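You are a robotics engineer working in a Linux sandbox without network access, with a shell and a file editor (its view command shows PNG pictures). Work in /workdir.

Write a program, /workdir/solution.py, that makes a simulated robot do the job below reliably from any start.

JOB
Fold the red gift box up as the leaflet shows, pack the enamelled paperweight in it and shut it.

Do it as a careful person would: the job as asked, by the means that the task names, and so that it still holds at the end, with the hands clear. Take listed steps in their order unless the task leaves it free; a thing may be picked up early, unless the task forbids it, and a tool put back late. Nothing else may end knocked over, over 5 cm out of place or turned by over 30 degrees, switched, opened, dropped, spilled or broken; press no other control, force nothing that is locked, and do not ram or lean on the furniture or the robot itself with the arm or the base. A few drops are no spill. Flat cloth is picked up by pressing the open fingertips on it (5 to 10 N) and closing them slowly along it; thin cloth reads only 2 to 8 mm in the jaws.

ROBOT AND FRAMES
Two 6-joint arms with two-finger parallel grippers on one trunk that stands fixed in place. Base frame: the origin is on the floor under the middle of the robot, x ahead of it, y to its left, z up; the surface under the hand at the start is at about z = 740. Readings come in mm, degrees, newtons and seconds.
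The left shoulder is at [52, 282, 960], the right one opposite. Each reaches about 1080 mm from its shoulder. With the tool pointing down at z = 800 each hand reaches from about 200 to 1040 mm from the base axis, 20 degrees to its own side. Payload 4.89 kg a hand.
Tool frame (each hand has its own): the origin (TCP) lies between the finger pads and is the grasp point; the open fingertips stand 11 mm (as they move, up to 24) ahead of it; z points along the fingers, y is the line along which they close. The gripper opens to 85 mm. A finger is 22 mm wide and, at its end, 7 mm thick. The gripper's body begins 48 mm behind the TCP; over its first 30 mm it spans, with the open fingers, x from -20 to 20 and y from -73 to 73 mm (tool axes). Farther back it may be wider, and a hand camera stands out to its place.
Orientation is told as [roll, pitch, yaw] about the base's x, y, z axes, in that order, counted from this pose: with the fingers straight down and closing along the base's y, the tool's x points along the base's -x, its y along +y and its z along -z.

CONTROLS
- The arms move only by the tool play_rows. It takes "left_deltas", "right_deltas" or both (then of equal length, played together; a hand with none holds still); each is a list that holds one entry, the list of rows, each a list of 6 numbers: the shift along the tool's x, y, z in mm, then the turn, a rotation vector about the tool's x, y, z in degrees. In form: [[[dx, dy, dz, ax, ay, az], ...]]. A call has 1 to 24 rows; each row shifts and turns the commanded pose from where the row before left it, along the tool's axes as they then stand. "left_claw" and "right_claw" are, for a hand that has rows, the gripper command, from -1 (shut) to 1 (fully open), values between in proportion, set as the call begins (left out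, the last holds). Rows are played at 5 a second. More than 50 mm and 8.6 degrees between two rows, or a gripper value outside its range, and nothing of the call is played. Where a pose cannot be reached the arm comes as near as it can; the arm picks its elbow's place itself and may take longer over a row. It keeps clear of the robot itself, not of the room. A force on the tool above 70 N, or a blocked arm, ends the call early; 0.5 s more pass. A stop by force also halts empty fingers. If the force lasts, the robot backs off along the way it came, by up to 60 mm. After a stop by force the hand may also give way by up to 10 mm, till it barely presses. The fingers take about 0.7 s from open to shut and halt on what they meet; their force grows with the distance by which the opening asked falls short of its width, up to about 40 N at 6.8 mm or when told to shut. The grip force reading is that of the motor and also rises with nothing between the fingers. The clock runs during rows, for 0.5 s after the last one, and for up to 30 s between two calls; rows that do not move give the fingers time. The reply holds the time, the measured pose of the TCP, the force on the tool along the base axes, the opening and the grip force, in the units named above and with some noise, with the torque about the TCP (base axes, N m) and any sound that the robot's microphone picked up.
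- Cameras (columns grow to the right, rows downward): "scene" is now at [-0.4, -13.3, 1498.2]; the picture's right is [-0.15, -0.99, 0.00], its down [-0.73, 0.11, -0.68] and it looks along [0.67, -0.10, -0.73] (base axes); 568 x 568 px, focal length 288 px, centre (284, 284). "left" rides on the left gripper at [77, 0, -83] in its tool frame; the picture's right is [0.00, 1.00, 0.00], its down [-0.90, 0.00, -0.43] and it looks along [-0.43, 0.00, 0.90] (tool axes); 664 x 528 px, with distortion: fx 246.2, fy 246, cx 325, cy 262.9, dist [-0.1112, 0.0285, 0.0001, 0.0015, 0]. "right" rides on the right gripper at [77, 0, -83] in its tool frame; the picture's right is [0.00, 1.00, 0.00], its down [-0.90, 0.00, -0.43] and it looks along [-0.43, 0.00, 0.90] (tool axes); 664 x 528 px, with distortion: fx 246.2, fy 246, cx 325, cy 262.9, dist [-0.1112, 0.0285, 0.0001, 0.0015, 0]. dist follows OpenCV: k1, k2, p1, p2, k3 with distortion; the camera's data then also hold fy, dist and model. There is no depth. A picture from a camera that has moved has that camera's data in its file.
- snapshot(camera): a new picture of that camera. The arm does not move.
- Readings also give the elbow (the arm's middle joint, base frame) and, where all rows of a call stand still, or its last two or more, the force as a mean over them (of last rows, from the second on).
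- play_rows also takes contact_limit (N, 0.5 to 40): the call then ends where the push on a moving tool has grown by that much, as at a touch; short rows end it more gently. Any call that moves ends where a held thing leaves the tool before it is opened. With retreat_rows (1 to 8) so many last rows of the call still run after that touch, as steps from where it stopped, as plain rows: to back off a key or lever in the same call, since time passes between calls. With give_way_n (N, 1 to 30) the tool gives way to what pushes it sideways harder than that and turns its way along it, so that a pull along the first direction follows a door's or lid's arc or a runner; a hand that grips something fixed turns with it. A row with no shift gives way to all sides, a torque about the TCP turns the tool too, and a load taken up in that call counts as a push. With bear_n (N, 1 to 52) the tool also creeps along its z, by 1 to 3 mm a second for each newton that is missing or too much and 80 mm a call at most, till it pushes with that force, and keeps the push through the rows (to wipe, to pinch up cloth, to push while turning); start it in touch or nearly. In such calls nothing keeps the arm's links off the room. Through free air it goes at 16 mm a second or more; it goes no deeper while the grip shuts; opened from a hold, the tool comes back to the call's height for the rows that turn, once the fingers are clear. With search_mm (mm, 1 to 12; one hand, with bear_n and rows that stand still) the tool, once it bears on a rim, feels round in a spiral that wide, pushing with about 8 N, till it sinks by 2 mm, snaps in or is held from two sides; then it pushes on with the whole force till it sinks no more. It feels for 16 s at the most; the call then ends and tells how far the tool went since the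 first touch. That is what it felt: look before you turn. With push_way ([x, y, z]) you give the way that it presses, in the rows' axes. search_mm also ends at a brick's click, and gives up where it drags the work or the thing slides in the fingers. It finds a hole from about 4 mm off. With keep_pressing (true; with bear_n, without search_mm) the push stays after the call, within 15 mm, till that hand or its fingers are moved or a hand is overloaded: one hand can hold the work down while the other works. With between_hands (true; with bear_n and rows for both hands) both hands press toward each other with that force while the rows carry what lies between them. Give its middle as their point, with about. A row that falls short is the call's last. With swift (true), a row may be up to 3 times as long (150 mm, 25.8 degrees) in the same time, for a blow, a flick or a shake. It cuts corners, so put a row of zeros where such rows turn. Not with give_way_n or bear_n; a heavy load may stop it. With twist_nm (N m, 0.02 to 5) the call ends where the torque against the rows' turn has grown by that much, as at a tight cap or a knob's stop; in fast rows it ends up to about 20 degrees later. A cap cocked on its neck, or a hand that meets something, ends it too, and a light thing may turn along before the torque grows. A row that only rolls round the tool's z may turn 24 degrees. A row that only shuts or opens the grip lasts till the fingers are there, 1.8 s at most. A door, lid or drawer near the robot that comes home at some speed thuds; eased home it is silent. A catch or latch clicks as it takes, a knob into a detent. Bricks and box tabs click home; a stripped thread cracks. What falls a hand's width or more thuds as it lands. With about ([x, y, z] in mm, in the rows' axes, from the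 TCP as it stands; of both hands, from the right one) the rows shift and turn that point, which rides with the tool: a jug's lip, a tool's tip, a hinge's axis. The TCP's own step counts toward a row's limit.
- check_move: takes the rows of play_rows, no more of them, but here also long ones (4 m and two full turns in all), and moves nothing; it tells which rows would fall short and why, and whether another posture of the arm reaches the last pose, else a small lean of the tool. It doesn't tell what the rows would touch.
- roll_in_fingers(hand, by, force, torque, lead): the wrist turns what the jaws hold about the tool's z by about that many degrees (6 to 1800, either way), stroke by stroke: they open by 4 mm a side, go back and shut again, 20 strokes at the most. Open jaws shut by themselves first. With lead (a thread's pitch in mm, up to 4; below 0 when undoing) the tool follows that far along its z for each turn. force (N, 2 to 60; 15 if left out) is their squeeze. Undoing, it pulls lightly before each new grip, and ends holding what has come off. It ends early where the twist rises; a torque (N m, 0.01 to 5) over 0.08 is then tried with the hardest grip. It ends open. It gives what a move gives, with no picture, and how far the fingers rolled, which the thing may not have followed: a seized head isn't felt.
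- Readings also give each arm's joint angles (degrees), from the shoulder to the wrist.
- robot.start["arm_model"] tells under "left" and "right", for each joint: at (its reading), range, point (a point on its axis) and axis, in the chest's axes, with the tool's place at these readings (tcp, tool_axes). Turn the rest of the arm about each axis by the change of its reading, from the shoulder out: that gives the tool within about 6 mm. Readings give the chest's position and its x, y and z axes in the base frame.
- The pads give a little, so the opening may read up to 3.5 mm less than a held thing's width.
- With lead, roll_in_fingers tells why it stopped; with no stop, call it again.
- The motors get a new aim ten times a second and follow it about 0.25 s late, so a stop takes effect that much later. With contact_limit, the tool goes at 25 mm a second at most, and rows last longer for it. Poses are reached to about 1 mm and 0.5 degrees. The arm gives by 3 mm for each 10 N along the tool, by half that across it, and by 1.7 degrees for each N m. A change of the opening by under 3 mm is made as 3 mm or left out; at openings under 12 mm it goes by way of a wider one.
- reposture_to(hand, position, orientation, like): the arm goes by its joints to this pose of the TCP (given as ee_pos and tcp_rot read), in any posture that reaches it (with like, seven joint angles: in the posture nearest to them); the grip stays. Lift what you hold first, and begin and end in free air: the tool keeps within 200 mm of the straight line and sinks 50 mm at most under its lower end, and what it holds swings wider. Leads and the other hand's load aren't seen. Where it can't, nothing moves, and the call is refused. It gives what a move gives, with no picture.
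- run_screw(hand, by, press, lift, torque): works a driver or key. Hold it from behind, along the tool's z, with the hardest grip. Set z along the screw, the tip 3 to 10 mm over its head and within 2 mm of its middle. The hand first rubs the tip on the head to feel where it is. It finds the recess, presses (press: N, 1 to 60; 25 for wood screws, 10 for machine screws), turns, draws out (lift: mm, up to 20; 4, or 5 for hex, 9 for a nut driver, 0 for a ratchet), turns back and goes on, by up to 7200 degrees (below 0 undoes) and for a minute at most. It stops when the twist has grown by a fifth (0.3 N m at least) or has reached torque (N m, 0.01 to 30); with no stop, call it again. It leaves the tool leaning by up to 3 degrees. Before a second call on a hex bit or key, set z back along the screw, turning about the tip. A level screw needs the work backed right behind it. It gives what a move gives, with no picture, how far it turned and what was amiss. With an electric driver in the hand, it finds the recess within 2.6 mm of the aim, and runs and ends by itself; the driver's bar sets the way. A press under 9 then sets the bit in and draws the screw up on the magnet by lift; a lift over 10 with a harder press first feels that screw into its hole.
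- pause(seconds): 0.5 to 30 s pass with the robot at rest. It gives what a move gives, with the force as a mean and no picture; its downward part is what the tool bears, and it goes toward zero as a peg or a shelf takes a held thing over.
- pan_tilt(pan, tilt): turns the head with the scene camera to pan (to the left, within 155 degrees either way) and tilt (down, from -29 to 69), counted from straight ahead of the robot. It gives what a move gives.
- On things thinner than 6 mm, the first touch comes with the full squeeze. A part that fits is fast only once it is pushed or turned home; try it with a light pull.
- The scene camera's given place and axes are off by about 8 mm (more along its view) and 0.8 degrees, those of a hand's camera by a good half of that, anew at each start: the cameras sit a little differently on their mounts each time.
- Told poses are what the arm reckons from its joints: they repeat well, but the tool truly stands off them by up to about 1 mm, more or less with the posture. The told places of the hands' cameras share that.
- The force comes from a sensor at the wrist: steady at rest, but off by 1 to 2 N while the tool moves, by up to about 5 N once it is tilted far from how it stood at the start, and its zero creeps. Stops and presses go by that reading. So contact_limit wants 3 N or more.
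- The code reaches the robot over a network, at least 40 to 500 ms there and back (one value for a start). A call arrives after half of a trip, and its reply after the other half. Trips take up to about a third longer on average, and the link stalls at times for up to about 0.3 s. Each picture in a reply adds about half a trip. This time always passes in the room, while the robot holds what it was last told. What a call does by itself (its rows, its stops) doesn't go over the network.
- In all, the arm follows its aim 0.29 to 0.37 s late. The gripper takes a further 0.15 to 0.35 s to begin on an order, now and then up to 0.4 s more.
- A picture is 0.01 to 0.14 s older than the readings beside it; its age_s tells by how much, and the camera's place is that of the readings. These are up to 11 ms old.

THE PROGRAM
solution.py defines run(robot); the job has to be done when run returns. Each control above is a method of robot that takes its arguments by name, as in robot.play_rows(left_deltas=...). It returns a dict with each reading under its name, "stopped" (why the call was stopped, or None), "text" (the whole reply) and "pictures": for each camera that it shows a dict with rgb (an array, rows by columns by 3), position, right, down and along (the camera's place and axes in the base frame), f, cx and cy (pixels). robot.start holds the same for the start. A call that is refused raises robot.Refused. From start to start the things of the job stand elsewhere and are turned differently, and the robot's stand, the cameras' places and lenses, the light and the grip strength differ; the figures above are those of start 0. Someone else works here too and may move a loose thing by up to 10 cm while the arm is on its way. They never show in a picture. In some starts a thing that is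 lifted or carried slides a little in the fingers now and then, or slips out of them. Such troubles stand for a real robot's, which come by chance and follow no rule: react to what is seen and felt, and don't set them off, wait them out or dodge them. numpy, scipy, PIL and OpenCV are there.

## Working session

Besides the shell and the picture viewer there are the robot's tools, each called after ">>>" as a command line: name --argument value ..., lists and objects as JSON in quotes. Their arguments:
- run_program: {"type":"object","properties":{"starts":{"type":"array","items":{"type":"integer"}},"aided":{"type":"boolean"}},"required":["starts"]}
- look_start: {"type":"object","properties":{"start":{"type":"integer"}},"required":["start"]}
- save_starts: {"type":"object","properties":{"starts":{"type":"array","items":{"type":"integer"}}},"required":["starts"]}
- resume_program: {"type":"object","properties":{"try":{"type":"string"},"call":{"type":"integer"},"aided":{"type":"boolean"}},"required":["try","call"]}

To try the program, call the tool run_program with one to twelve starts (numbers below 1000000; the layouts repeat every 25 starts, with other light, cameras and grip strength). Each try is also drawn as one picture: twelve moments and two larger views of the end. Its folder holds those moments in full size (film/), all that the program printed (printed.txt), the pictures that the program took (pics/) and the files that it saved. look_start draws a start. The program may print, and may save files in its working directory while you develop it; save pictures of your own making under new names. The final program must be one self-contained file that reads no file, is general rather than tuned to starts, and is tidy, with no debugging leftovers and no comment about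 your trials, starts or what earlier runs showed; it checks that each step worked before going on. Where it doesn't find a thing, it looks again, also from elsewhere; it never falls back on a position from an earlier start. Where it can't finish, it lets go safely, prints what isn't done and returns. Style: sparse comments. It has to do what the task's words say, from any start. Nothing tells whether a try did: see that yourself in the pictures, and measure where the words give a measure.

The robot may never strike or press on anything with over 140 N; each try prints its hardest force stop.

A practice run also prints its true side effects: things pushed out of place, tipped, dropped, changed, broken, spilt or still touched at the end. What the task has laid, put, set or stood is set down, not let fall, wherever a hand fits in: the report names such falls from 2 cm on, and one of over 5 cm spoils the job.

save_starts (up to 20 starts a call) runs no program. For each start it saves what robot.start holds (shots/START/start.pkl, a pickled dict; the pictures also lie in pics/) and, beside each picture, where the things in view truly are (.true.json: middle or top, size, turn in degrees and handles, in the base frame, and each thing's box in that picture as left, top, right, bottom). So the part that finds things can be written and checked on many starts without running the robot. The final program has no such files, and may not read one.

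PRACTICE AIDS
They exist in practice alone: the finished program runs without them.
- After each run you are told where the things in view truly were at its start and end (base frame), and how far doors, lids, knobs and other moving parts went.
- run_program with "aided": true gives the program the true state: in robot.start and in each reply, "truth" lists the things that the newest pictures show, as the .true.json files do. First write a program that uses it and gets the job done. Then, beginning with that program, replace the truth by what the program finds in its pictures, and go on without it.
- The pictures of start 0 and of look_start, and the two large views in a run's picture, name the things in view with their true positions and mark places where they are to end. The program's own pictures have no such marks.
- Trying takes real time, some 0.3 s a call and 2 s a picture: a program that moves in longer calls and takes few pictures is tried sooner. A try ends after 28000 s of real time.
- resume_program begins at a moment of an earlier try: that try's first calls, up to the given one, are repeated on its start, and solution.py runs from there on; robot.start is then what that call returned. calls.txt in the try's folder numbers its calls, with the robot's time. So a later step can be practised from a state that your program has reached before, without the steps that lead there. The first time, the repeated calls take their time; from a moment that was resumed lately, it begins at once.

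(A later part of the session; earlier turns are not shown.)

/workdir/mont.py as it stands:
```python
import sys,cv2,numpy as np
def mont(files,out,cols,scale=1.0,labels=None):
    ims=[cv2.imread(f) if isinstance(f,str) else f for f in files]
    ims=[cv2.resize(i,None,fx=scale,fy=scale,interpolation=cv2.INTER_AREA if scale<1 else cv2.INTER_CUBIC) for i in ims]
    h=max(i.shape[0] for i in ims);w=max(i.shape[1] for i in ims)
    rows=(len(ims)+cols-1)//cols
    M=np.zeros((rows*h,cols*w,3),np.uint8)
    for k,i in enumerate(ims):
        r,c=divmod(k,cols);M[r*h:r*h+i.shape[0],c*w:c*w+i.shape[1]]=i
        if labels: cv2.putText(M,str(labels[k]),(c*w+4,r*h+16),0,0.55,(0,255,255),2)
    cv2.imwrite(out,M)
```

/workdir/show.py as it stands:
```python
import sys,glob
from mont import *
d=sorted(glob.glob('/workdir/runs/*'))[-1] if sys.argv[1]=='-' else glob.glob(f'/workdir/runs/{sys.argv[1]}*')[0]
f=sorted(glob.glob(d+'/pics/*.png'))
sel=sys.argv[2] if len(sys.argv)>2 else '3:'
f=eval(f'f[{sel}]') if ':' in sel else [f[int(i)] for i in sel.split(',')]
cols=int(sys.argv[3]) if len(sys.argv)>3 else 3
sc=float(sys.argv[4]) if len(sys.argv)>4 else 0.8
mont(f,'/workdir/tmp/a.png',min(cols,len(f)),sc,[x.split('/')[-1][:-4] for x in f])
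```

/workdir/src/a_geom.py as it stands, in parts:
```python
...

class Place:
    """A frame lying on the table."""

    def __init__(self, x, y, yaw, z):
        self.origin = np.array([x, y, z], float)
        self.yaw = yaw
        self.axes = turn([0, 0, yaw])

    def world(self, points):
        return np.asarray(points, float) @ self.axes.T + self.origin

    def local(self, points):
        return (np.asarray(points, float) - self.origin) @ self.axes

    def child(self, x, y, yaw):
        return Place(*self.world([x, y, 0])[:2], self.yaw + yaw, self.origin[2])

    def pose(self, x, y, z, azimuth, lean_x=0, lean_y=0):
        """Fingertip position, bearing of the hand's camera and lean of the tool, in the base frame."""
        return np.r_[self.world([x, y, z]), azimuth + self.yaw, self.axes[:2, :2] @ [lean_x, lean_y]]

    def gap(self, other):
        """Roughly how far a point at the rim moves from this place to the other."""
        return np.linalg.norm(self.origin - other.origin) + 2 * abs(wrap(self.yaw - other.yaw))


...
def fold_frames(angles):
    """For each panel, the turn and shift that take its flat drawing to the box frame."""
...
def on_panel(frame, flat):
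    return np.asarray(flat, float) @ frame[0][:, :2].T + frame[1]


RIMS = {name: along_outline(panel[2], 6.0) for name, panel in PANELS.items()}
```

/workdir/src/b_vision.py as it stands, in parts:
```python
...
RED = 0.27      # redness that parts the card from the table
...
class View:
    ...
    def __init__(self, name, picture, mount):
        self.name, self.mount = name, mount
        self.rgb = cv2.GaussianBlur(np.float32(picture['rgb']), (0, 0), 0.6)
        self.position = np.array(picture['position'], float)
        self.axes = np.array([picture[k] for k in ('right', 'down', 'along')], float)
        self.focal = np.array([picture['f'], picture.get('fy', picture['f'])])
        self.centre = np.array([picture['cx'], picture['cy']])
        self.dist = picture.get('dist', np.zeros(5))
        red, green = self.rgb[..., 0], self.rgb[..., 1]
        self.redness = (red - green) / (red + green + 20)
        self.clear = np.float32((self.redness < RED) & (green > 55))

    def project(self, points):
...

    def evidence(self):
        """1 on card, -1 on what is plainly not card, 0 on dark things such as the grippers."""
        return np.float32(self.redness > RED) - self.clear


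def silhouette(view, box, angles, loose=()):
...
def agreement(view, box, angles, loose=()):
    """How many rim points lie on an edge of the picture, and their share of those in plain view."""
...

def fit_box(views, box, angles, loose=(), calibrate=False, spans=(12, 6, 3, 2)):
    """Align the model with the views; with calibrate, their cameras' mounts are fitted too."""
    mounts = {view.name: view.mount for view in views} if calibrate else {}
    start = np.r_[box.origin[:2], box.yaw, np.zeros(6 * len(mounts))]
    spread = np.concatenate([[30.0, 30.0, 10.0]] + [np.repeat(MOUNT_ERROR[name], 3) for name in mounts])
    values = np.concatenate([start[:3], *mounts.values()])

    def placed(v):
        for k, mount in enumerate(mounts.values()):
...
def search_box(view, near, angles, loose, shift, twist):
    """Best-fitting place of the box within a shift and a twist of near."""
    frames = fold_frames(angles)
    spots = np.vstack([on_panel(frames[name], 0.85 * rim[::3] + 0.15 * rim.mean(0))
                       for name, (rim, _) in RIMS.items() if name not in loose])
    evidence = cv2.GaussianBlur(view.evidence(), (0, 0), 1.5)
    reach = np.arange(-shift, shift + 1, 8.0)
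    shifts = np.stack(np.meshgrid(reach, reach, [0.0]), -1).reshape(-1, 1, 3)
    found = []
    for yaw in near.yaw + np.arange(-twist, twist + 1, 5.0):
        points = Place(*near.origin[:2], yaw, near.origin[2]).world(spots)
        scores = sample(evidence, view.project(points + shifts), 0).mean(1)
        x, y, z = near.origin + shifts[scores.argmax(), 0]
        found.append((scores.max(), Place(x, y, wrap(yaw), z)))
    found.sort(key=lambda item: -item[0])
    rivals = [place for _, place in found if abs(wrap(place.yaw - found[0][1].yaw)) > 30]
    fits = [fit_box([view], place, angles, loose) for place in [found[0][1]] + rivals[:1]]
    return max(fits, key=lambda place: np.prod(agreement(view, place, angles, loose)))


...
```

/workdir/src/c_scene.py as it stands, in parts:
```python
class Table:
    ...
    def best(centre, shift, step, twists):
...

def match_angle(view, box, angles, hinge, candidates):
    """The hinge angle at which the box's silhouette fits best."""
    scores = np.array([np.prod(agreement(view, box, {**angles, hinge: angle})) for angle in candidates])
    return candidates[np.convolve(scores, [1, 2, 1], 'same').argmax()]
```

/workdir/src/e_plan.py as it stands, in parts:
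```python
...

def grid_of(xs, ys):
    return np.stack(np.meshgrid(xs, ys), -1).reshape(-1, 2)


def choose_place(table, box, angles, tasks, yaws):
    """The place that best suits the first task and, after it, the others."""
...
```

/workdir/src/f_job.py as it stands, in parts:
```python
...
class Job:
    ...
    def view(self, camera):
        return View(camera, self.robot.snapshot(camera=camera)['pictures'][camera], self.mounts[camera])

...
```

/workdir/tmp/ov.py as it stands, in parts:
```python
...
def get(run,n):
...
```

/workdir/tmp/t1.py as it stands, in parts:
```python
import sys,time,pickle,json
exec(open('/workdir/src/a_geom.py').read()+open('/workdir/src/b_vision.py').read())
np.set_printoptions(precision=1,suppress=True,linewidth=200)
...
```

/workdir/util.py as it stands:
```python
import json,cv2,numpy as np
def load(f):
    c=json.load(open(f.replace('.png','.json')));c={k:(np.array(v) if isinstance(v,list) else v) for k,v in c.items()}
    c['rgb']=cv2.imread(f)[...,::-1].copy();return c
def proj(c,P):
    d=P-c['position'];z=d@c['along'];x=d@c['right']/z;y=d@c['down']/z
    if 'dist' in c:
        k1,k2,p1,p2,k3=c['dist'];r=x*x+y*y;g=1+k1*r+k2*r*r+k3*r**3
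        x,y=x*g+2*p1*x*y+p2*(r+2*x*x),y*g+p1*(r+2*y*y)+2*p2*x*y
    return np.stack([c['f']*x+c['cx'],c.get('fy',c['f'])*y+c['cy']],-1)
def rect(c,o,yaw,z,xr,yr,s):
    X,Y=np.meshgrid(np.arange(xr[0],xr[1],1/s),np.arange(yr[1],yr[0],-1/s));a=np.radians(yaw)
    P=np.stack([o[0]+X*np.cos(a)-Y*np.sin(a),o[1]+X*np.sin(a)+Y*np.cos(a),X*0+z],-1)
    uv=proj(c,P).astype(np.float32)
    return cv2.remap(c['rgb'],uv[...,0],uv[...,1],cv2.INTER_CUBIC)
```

View /workdir/tmp/a.png

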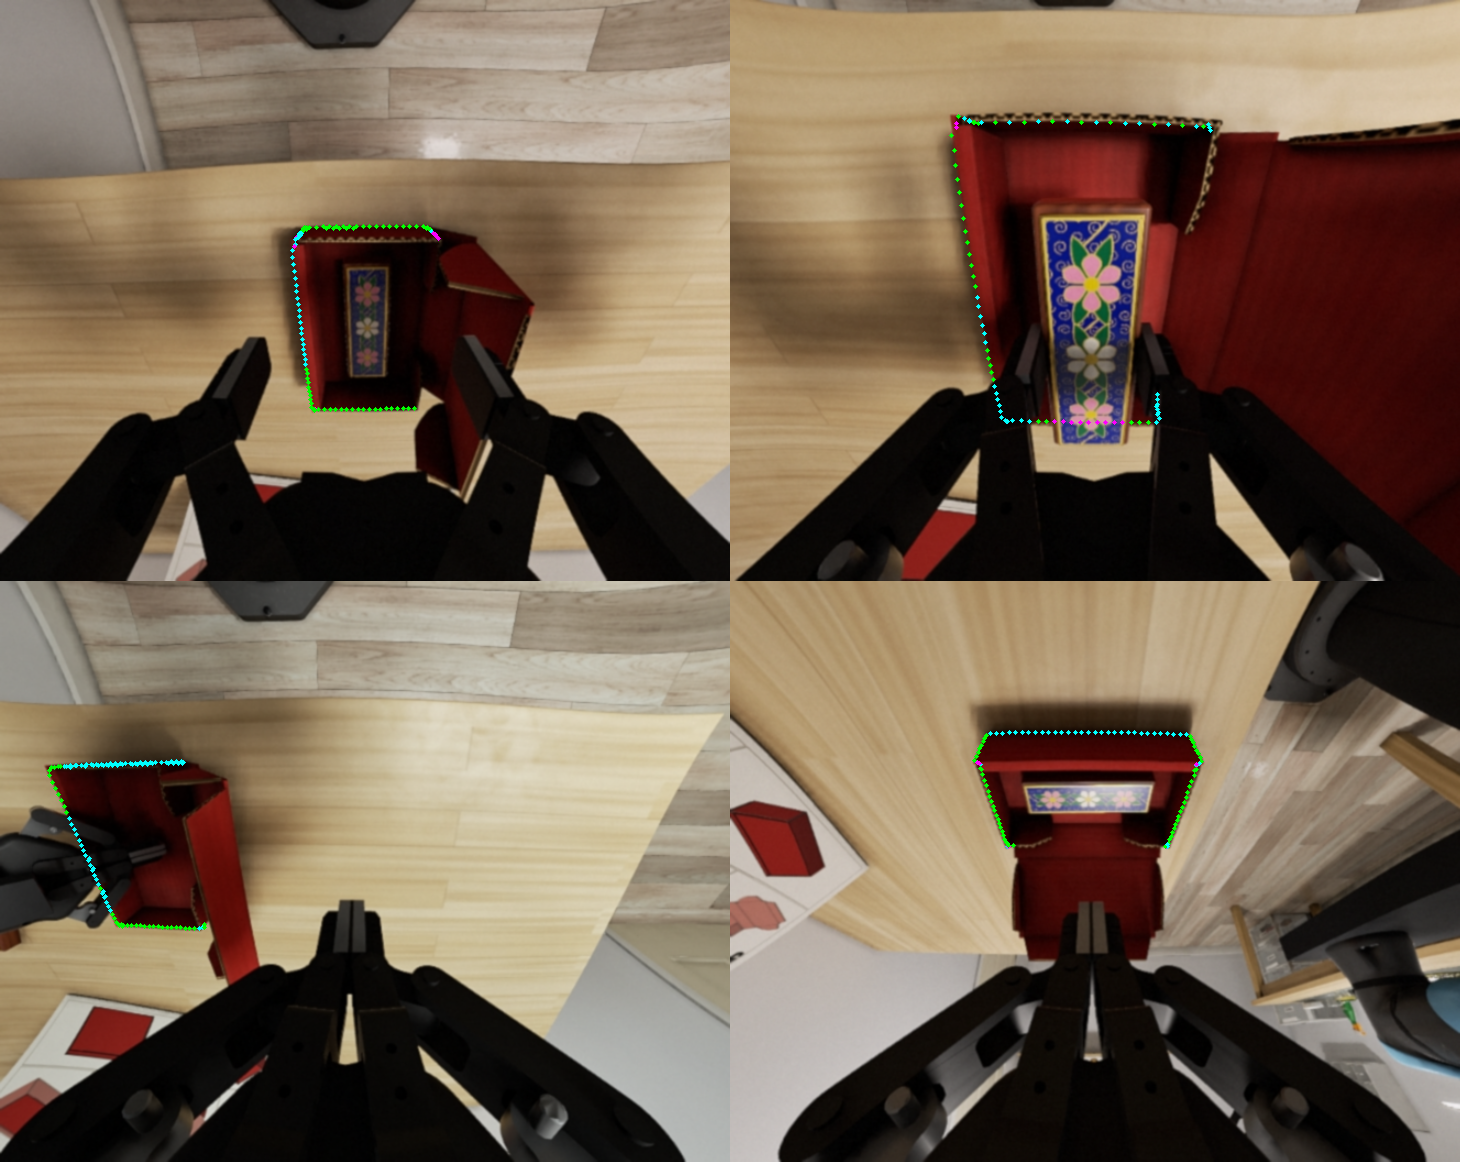

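```bash
cd /workdir && ls -la pics | head; ls runs | tr '\n' ' '; ls runs/001*/pics runs/002*/pics | head -40
```

```text
total 8
drwxr-xr-x 2 agent agent 4096 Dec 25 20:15 .
drwxr-xr-x 8 agent agent 4096 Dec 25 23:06 ..
003_start17 004_start4 005_start4 006_start4 007_start4 008_start4 009_start4 010_start3 011_start3 012_start11 013_start11 014_start11 015_start11 016_start11 017_start11 018_start11 019_start11 020_start11 021_start11 022_start11 023_start11 024_start11 025_start11 026_start11 027_start11 028_start11 029_start11 030_start11 031_start11 032_start11 033_start11 034_start11 035_start4 036_start11 037_start4 038_start4 039_start4 ls: cannot access 'runs/001*/pics': No such file or directory
ls: cannot access 'runs/002*/pics': No such file or directory
```

```bash
cd /workdir && ls runs/003*/pics runs/004*/pics | grep png; python3 show.py 003 3: 3 .6
```

```text
000_left.png
000_right.png
000_scene.png
002_left.png
004_left.png
007_left.png
009_left.png
011_left.png
014_left.png
016_left.png
018_left.png
019_scene.png
000_left.png
000_right.png
000_scene.png
017_right.png
034_right.png
035_left.png
036_scene.png
```

View /workdir/tmp/a.png

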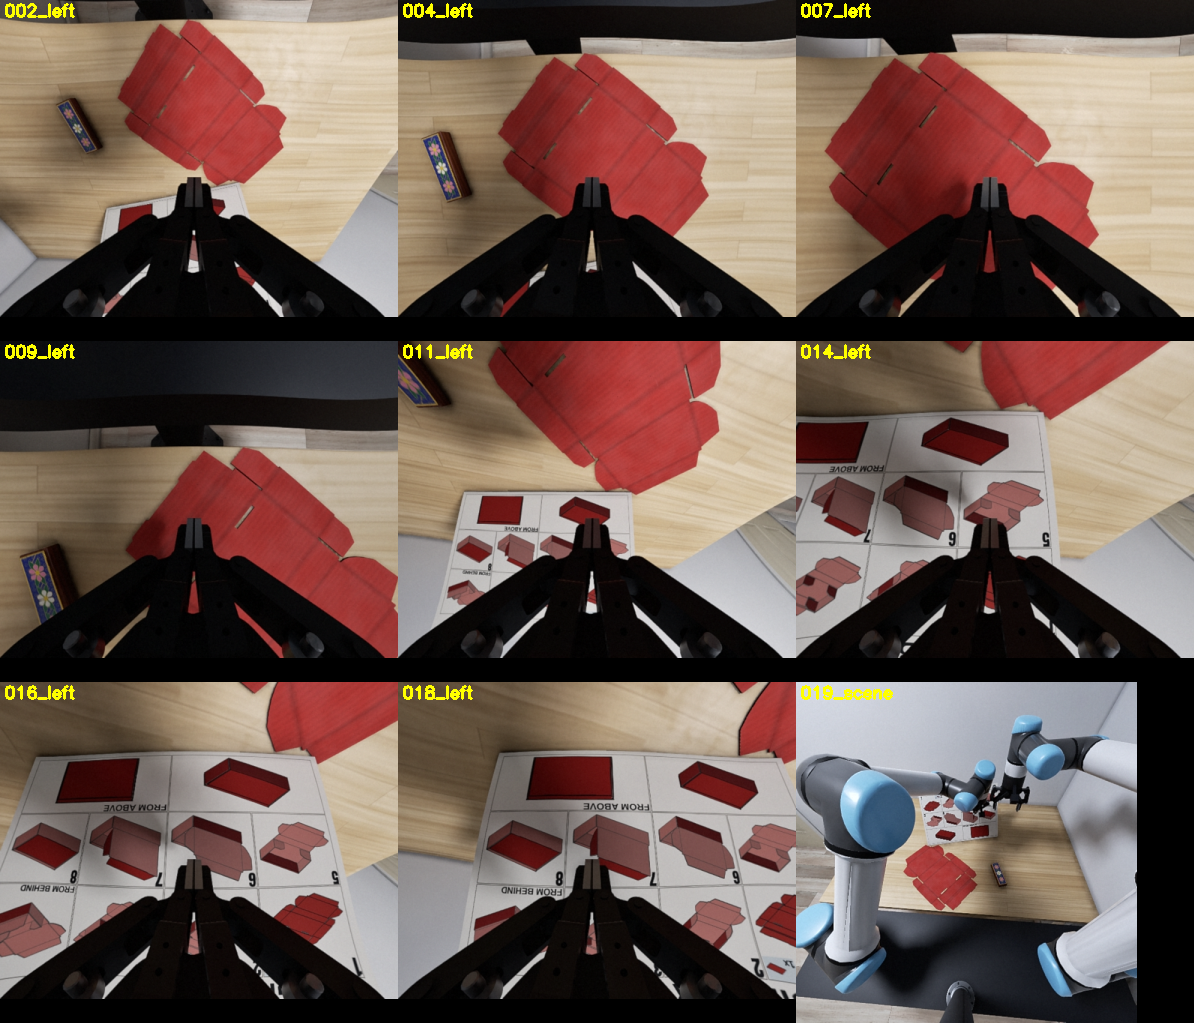

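```bash
cd /workdir && python3 - <<'EOF'
import cv2,numpy as np
a=cv2.imread('runs/003_start17/pics/016_left.png')[::-1,::-1][60:440]
b=cv2.imread('runs/039_start4/film/'+sorted(__import__('os').listdir('runs/039_start4/film'))[-1])
print(b.shape, sorted(__import__('os').listdir('runs/039_start4/film')))
s=cv2.imread('shots/17/pics/000_scene.png')
a=cv2.resize(a,None,fx=2,fy=2,interpolation=cv2.INTER_CUBIC)
c=cv2.resize(s[170:280,190:345],None,fx=7,fy=7,interpolation=cv2.INTER_CUBIC)
M=np.zeros((a.shape[0]+c.shape[0],max(a.shape[1],c.shape[1]),3),np.uint8);M[:a.shape[0],:a.shape[1]]=a;M[a.shape[0]:,:c.shape[1]]=c
cv2.imwrite('tmp/a.png',M)
EOF
```

```text
(400, 640, 3) ['00_366s.png', '01_386s.png', '02_430s.png', '03_453s.png', '04_504s.png', '05_534s.png', '06_594s.png', '07_626s.png', '08_700s.png', '09_730s.png', '10_811s.png', '11_840s.png']
```

View /workdir/tmp/a.png

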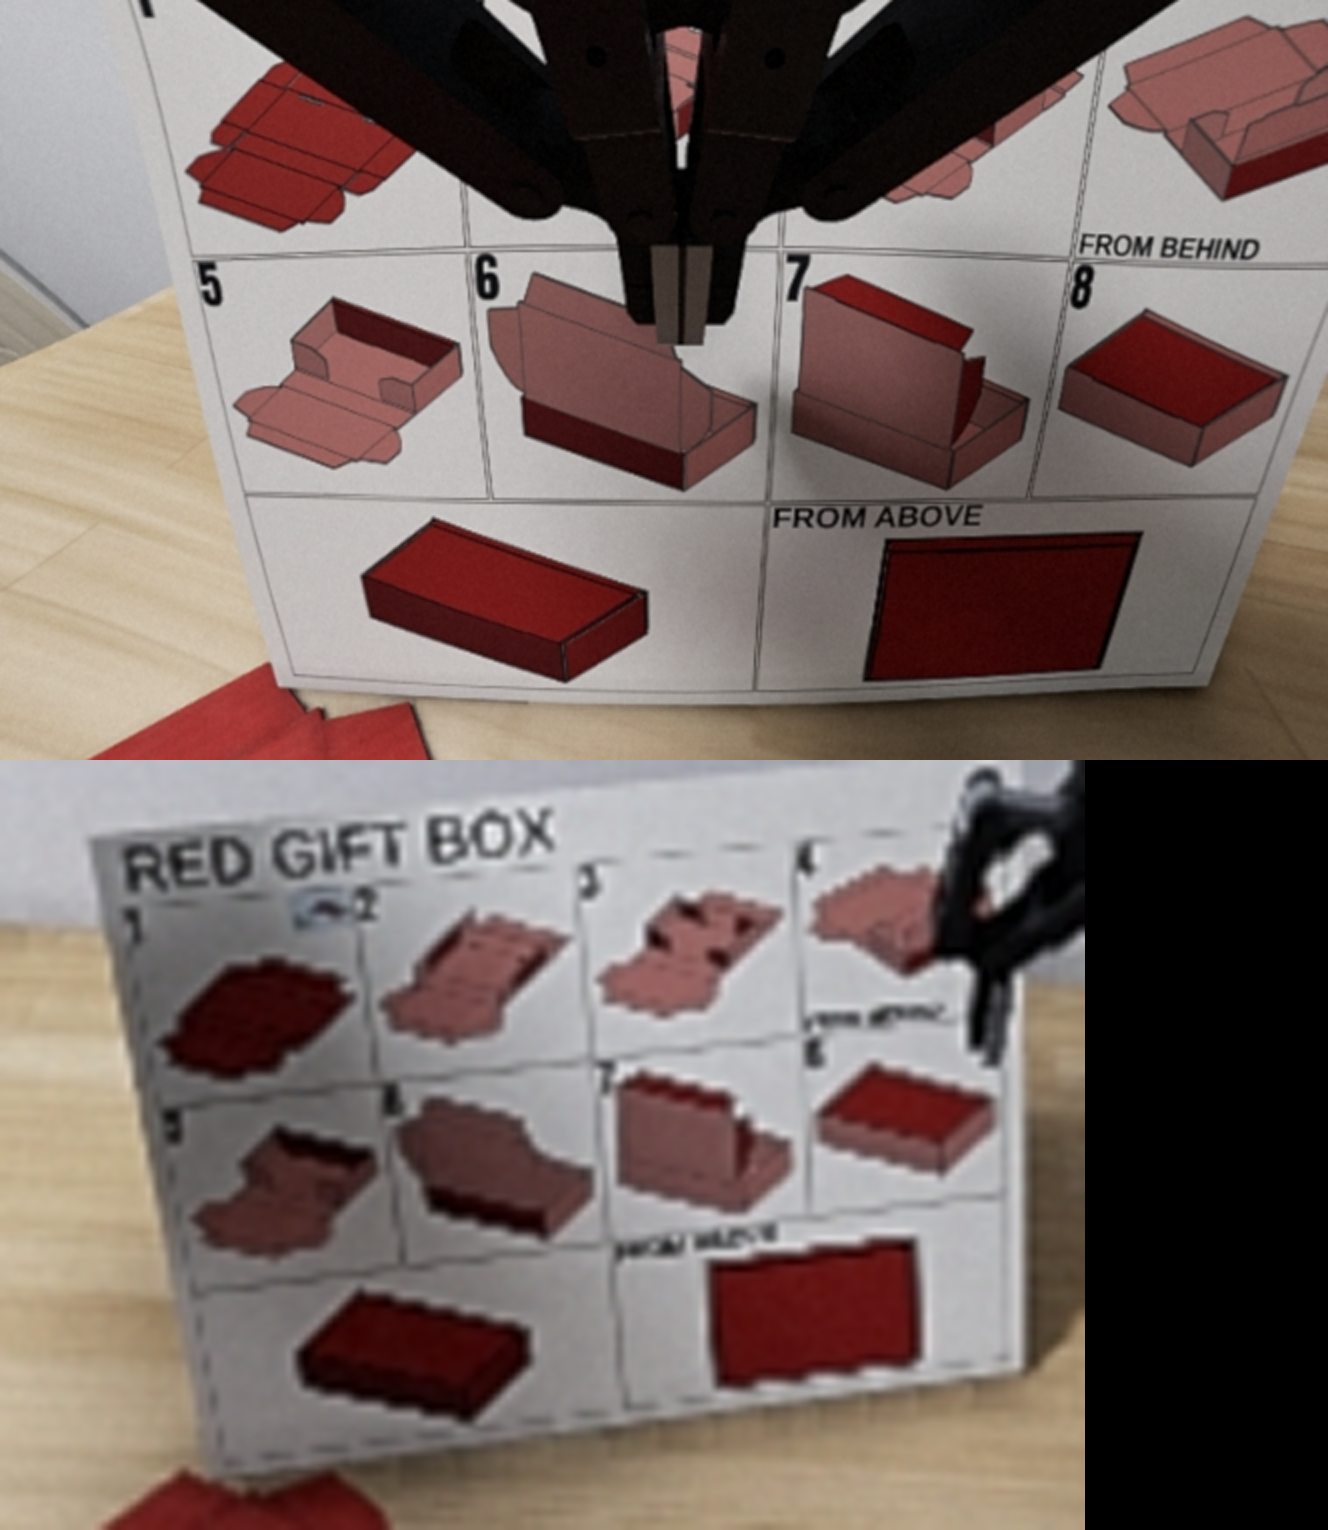

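```bash
cd /workdir && cat > tmp/t6.py <<'EOF'
import sys; sys.argv=['x']
exec(open('/workdir/tmp/ov.py').read().split("if __name__")[0])
ims=[]
for run,n in (('039',209),('039',184),('039',158),('039',44),('039',175),('039',72)):
    v,b,k,f=get(run,n)
    r,g,bl=np.moveaxis(v.rgb,-1,0)
    warm=(g-bl)/(g+bl+20)
    im=np.uint8(v.rgb[...,::-1]).copy()
    new=(v.redness<RED)&(g<=55)&(warm>0.1)
    im[v.clear>0]=(200,200,200); im[new]=(0,255,0); im[v.redness>RED]=(0,0,255)
    ims.append(im)
mont(ims,'/workdir/tmp/a.png',3,.75)
EOF
python3 tmp/t6.py
```

```text
(no output)
```

View /workdir/tmp/a.png

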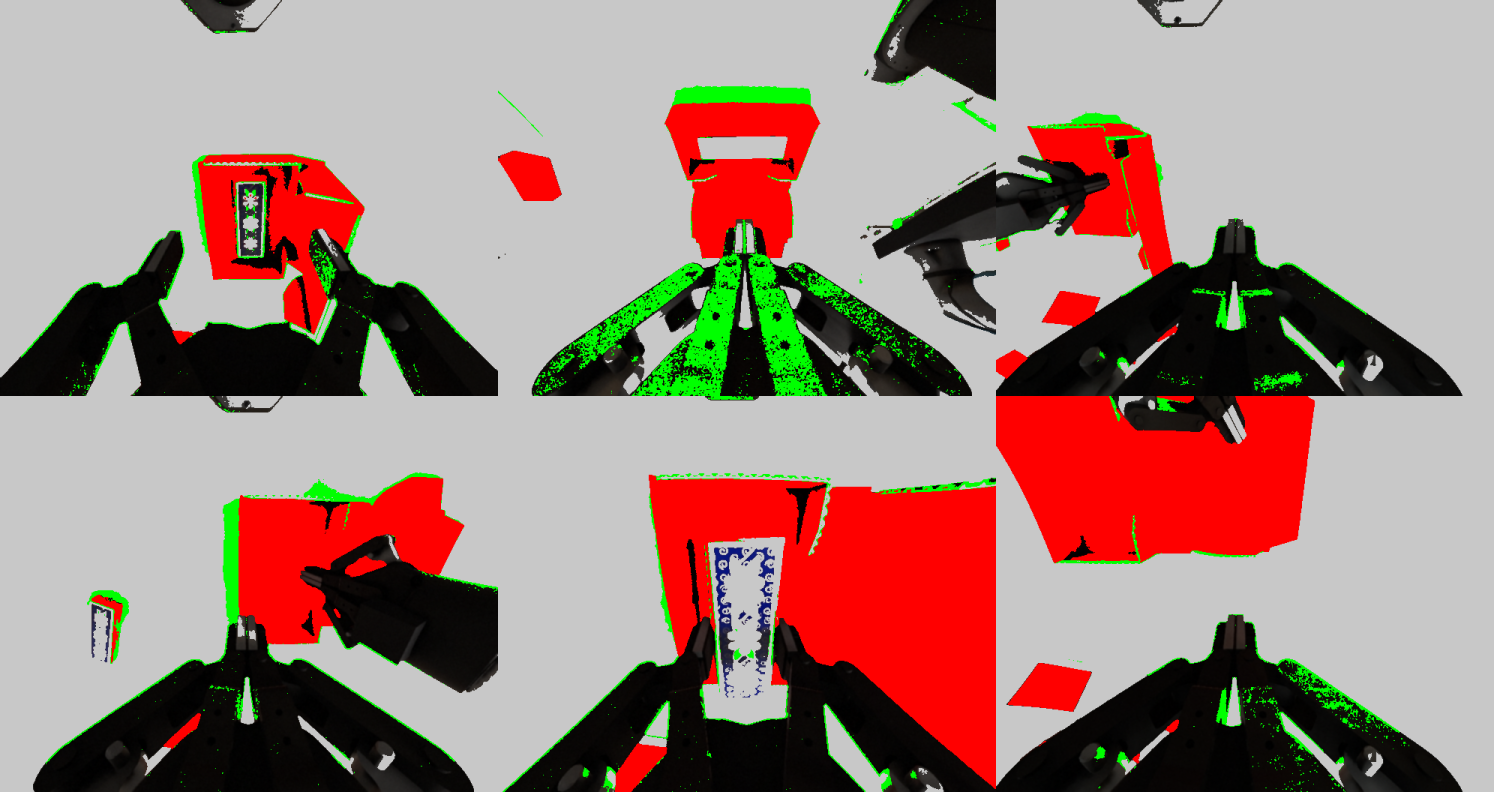

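```bash
cd /workdir && sed -i 's/(g<=55)&(warm>0.1)/(g<=55)\&(warm>0.1)\&(g>26)/' tmp/t6.py && python3 tmp/t6.py
```

```text
(no output)
```

View /workdir/tmp/a.png

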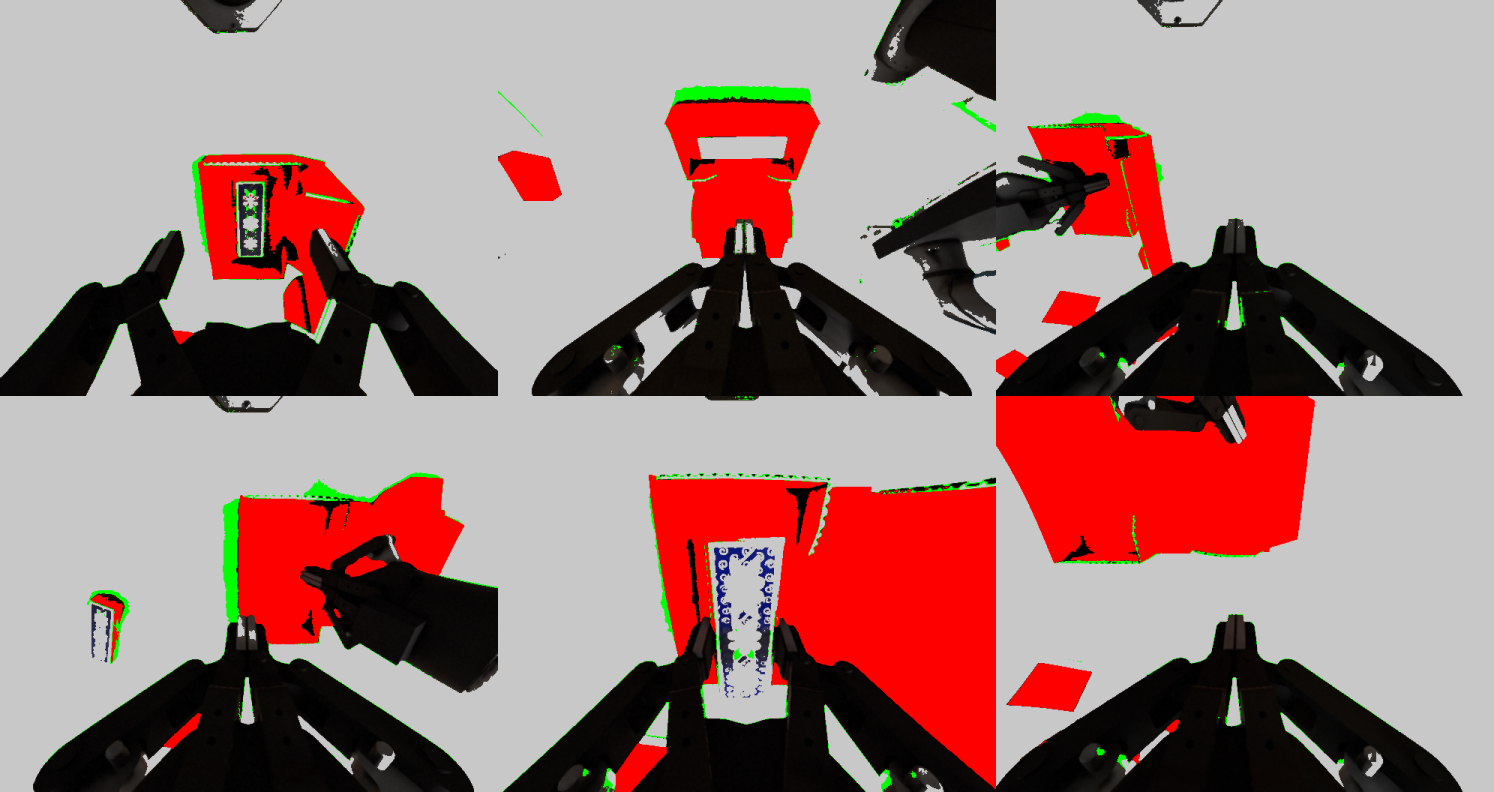

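```bash
cd /workdir && python3 - <<'EOF'
p='src/b_vision.py'; s=open(p).read()
s=s.replace("""        red, green = self.rgb[..., 0], self.rgb[..., 1]
        self.redness = (red - green) / (red + green + 20)
        self.clear = np.float32((self.redness < RED) & (green > 55))
""","""        red, green, blue = np.moveaxis(self.rgb, -1, 0)
        self.redness = (red - green) / (red + green + 20)
        shaded_wood = (green > 25) & (green - blue > 0.1 * (green + blue + 20))
        self.clear = np.float32((self.redness < RED) & ((green > 55) | shaded_wood))
""")
open(p,'w').write(s)
p='src/c_scene.py'; s=open(p).read()
i=s.index("def match_angle")
s=s[:i]+'''def match_cover(view, box, angles):
    """The angles of back wall and lid at which the box's silhouette fits best."""
    def score(pair):
        return np.prod(agreement(view, box, {**angles, 'back wall': pair[0], 'lid': pair[1]}))

    def rough(pair):
        return overlap(view, box, {**angles, 'back wall': pair[0], 'lid': pair[1]})

    wall, lid = max(grid_of(np.arange(0, 91, 10), np.arange(0, 91, 10)), key=rough)
    return max(grid_of(wall + np.arange(-8, 9, 2), lid + np.arange(-12, 13, 3)), key=score)
'''
open(p,'w').write(s)
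p='src/b_vision.py'; s=open(p).read()
s=s.replace('''def fit_box(views''','''def overlap(view, box, angles):
    """How many pixels of card the model covers, less those of background."""
    frames, cover = fold_frames(angles), np.zeros(view.redness.shape, np.uint8)
    for name, (rim, _) in RIMS.items():
        cv2.fillPoly(cover, [np.int32(np.round(view.project(box.world(on_panel(frames[name], rim)))))], 1)
    return view.evidence[cover > 0].sum()


def fit_box(views''')
s=s.replace('''
    def evidence(self):
        """1 on card, -1 on what is plainly not card, 0 on dark things such as the grippers."""
        return np.float32(self.redness > RED) - self.clear
''','')
s=s.replace("""shaded_wood))
""","""shaded_wood))
        # 1 on card, -1 on what is plainly not card, 0 on dark things such as the grippers
        self.evidence = np.float32(self.redness > RED) - self.clear
""")
s=s.replace("view.evidence()","view.evidence")
open(p,'w').write(s)
p='src/e_plan.py'; s=open(p).read()
g='''def grid_of(xs, ys):
    return np.stack(np.meshgrid(xs, ys), -1).reshape(-1, 2)


'''
s=s.replace(g,''); open(p,'w').write(s)
p='src/a_geom.py'; s=open(p).read()
s=s.replace("class Place:",g+"class Place:"); open(p,'w').write(s)
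EOF
cat > tmp/t7.py <<'EOF'
import sys,time; sys.argv=['x']
exec(open('/workdir/tmp/ov.py').read().split("if __name__")[0])
for run,n in (('039',209),('039',184),('039',158),('039',175),('039',182),('039',191)):
    v,b,k,f=get(run,n); t=time.time()
    a=dict(k['angles']); T=k['truth']; a['flap']=T['flap']['now']
    print(n,match_cover(v,b,a),T['back wall']['now'],T['lid']['now'],round(time.time()-t,1),agreement(v,b,k['angles'],k['loose']))
EOF
python3 tmp/t7.py
```

```text
209 [46 51] 49.2 48.6 0.4 (np.int64(92), np.float64(0.9387755102040817))
184 [44 10] 46.3 4.9 0.4 (np.int64(71), np.float64(0.8987341772151899))
158 [46  6] 46.6 5.0 0.4 (np.int64(59), np.float64(0.7375))
175 [46  4] 46.3 4.9 0.4 (np.int64(49), np.float64(0.8032786885245902))
182 [46  4] 46.3 4.9 0.4 (np.int64(108), np.float64(0.9818181818181818))
191 [44  7] 46.3 4.9 0.4 (np.int64(128), np.float64(0.9770992366412213))
```

```bash
cd /workdir && python3 tmp/ov.py 039 158,44 | cut -c1-120
```

```text
/workdir/runs/039_start4/pics/359_left.png (np.int64(59), np.float64(0.7375)) {'side+': 90, 'side-': 90, 'front ear+': 9
/workdir/runs/039_start4/pics/237_right.png (np.int64(84), np.float64(0.7058823529411765)) {'side+': 90, 'side-': 90, 'f
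[2.  3.6 0. ] 0.4 (np.int64(90), np.float64(0.5960264900662252))
[ 2.  -0.3  0. ] 0.4 (np.int64(104), np.float64(0.8888888888888888))
```

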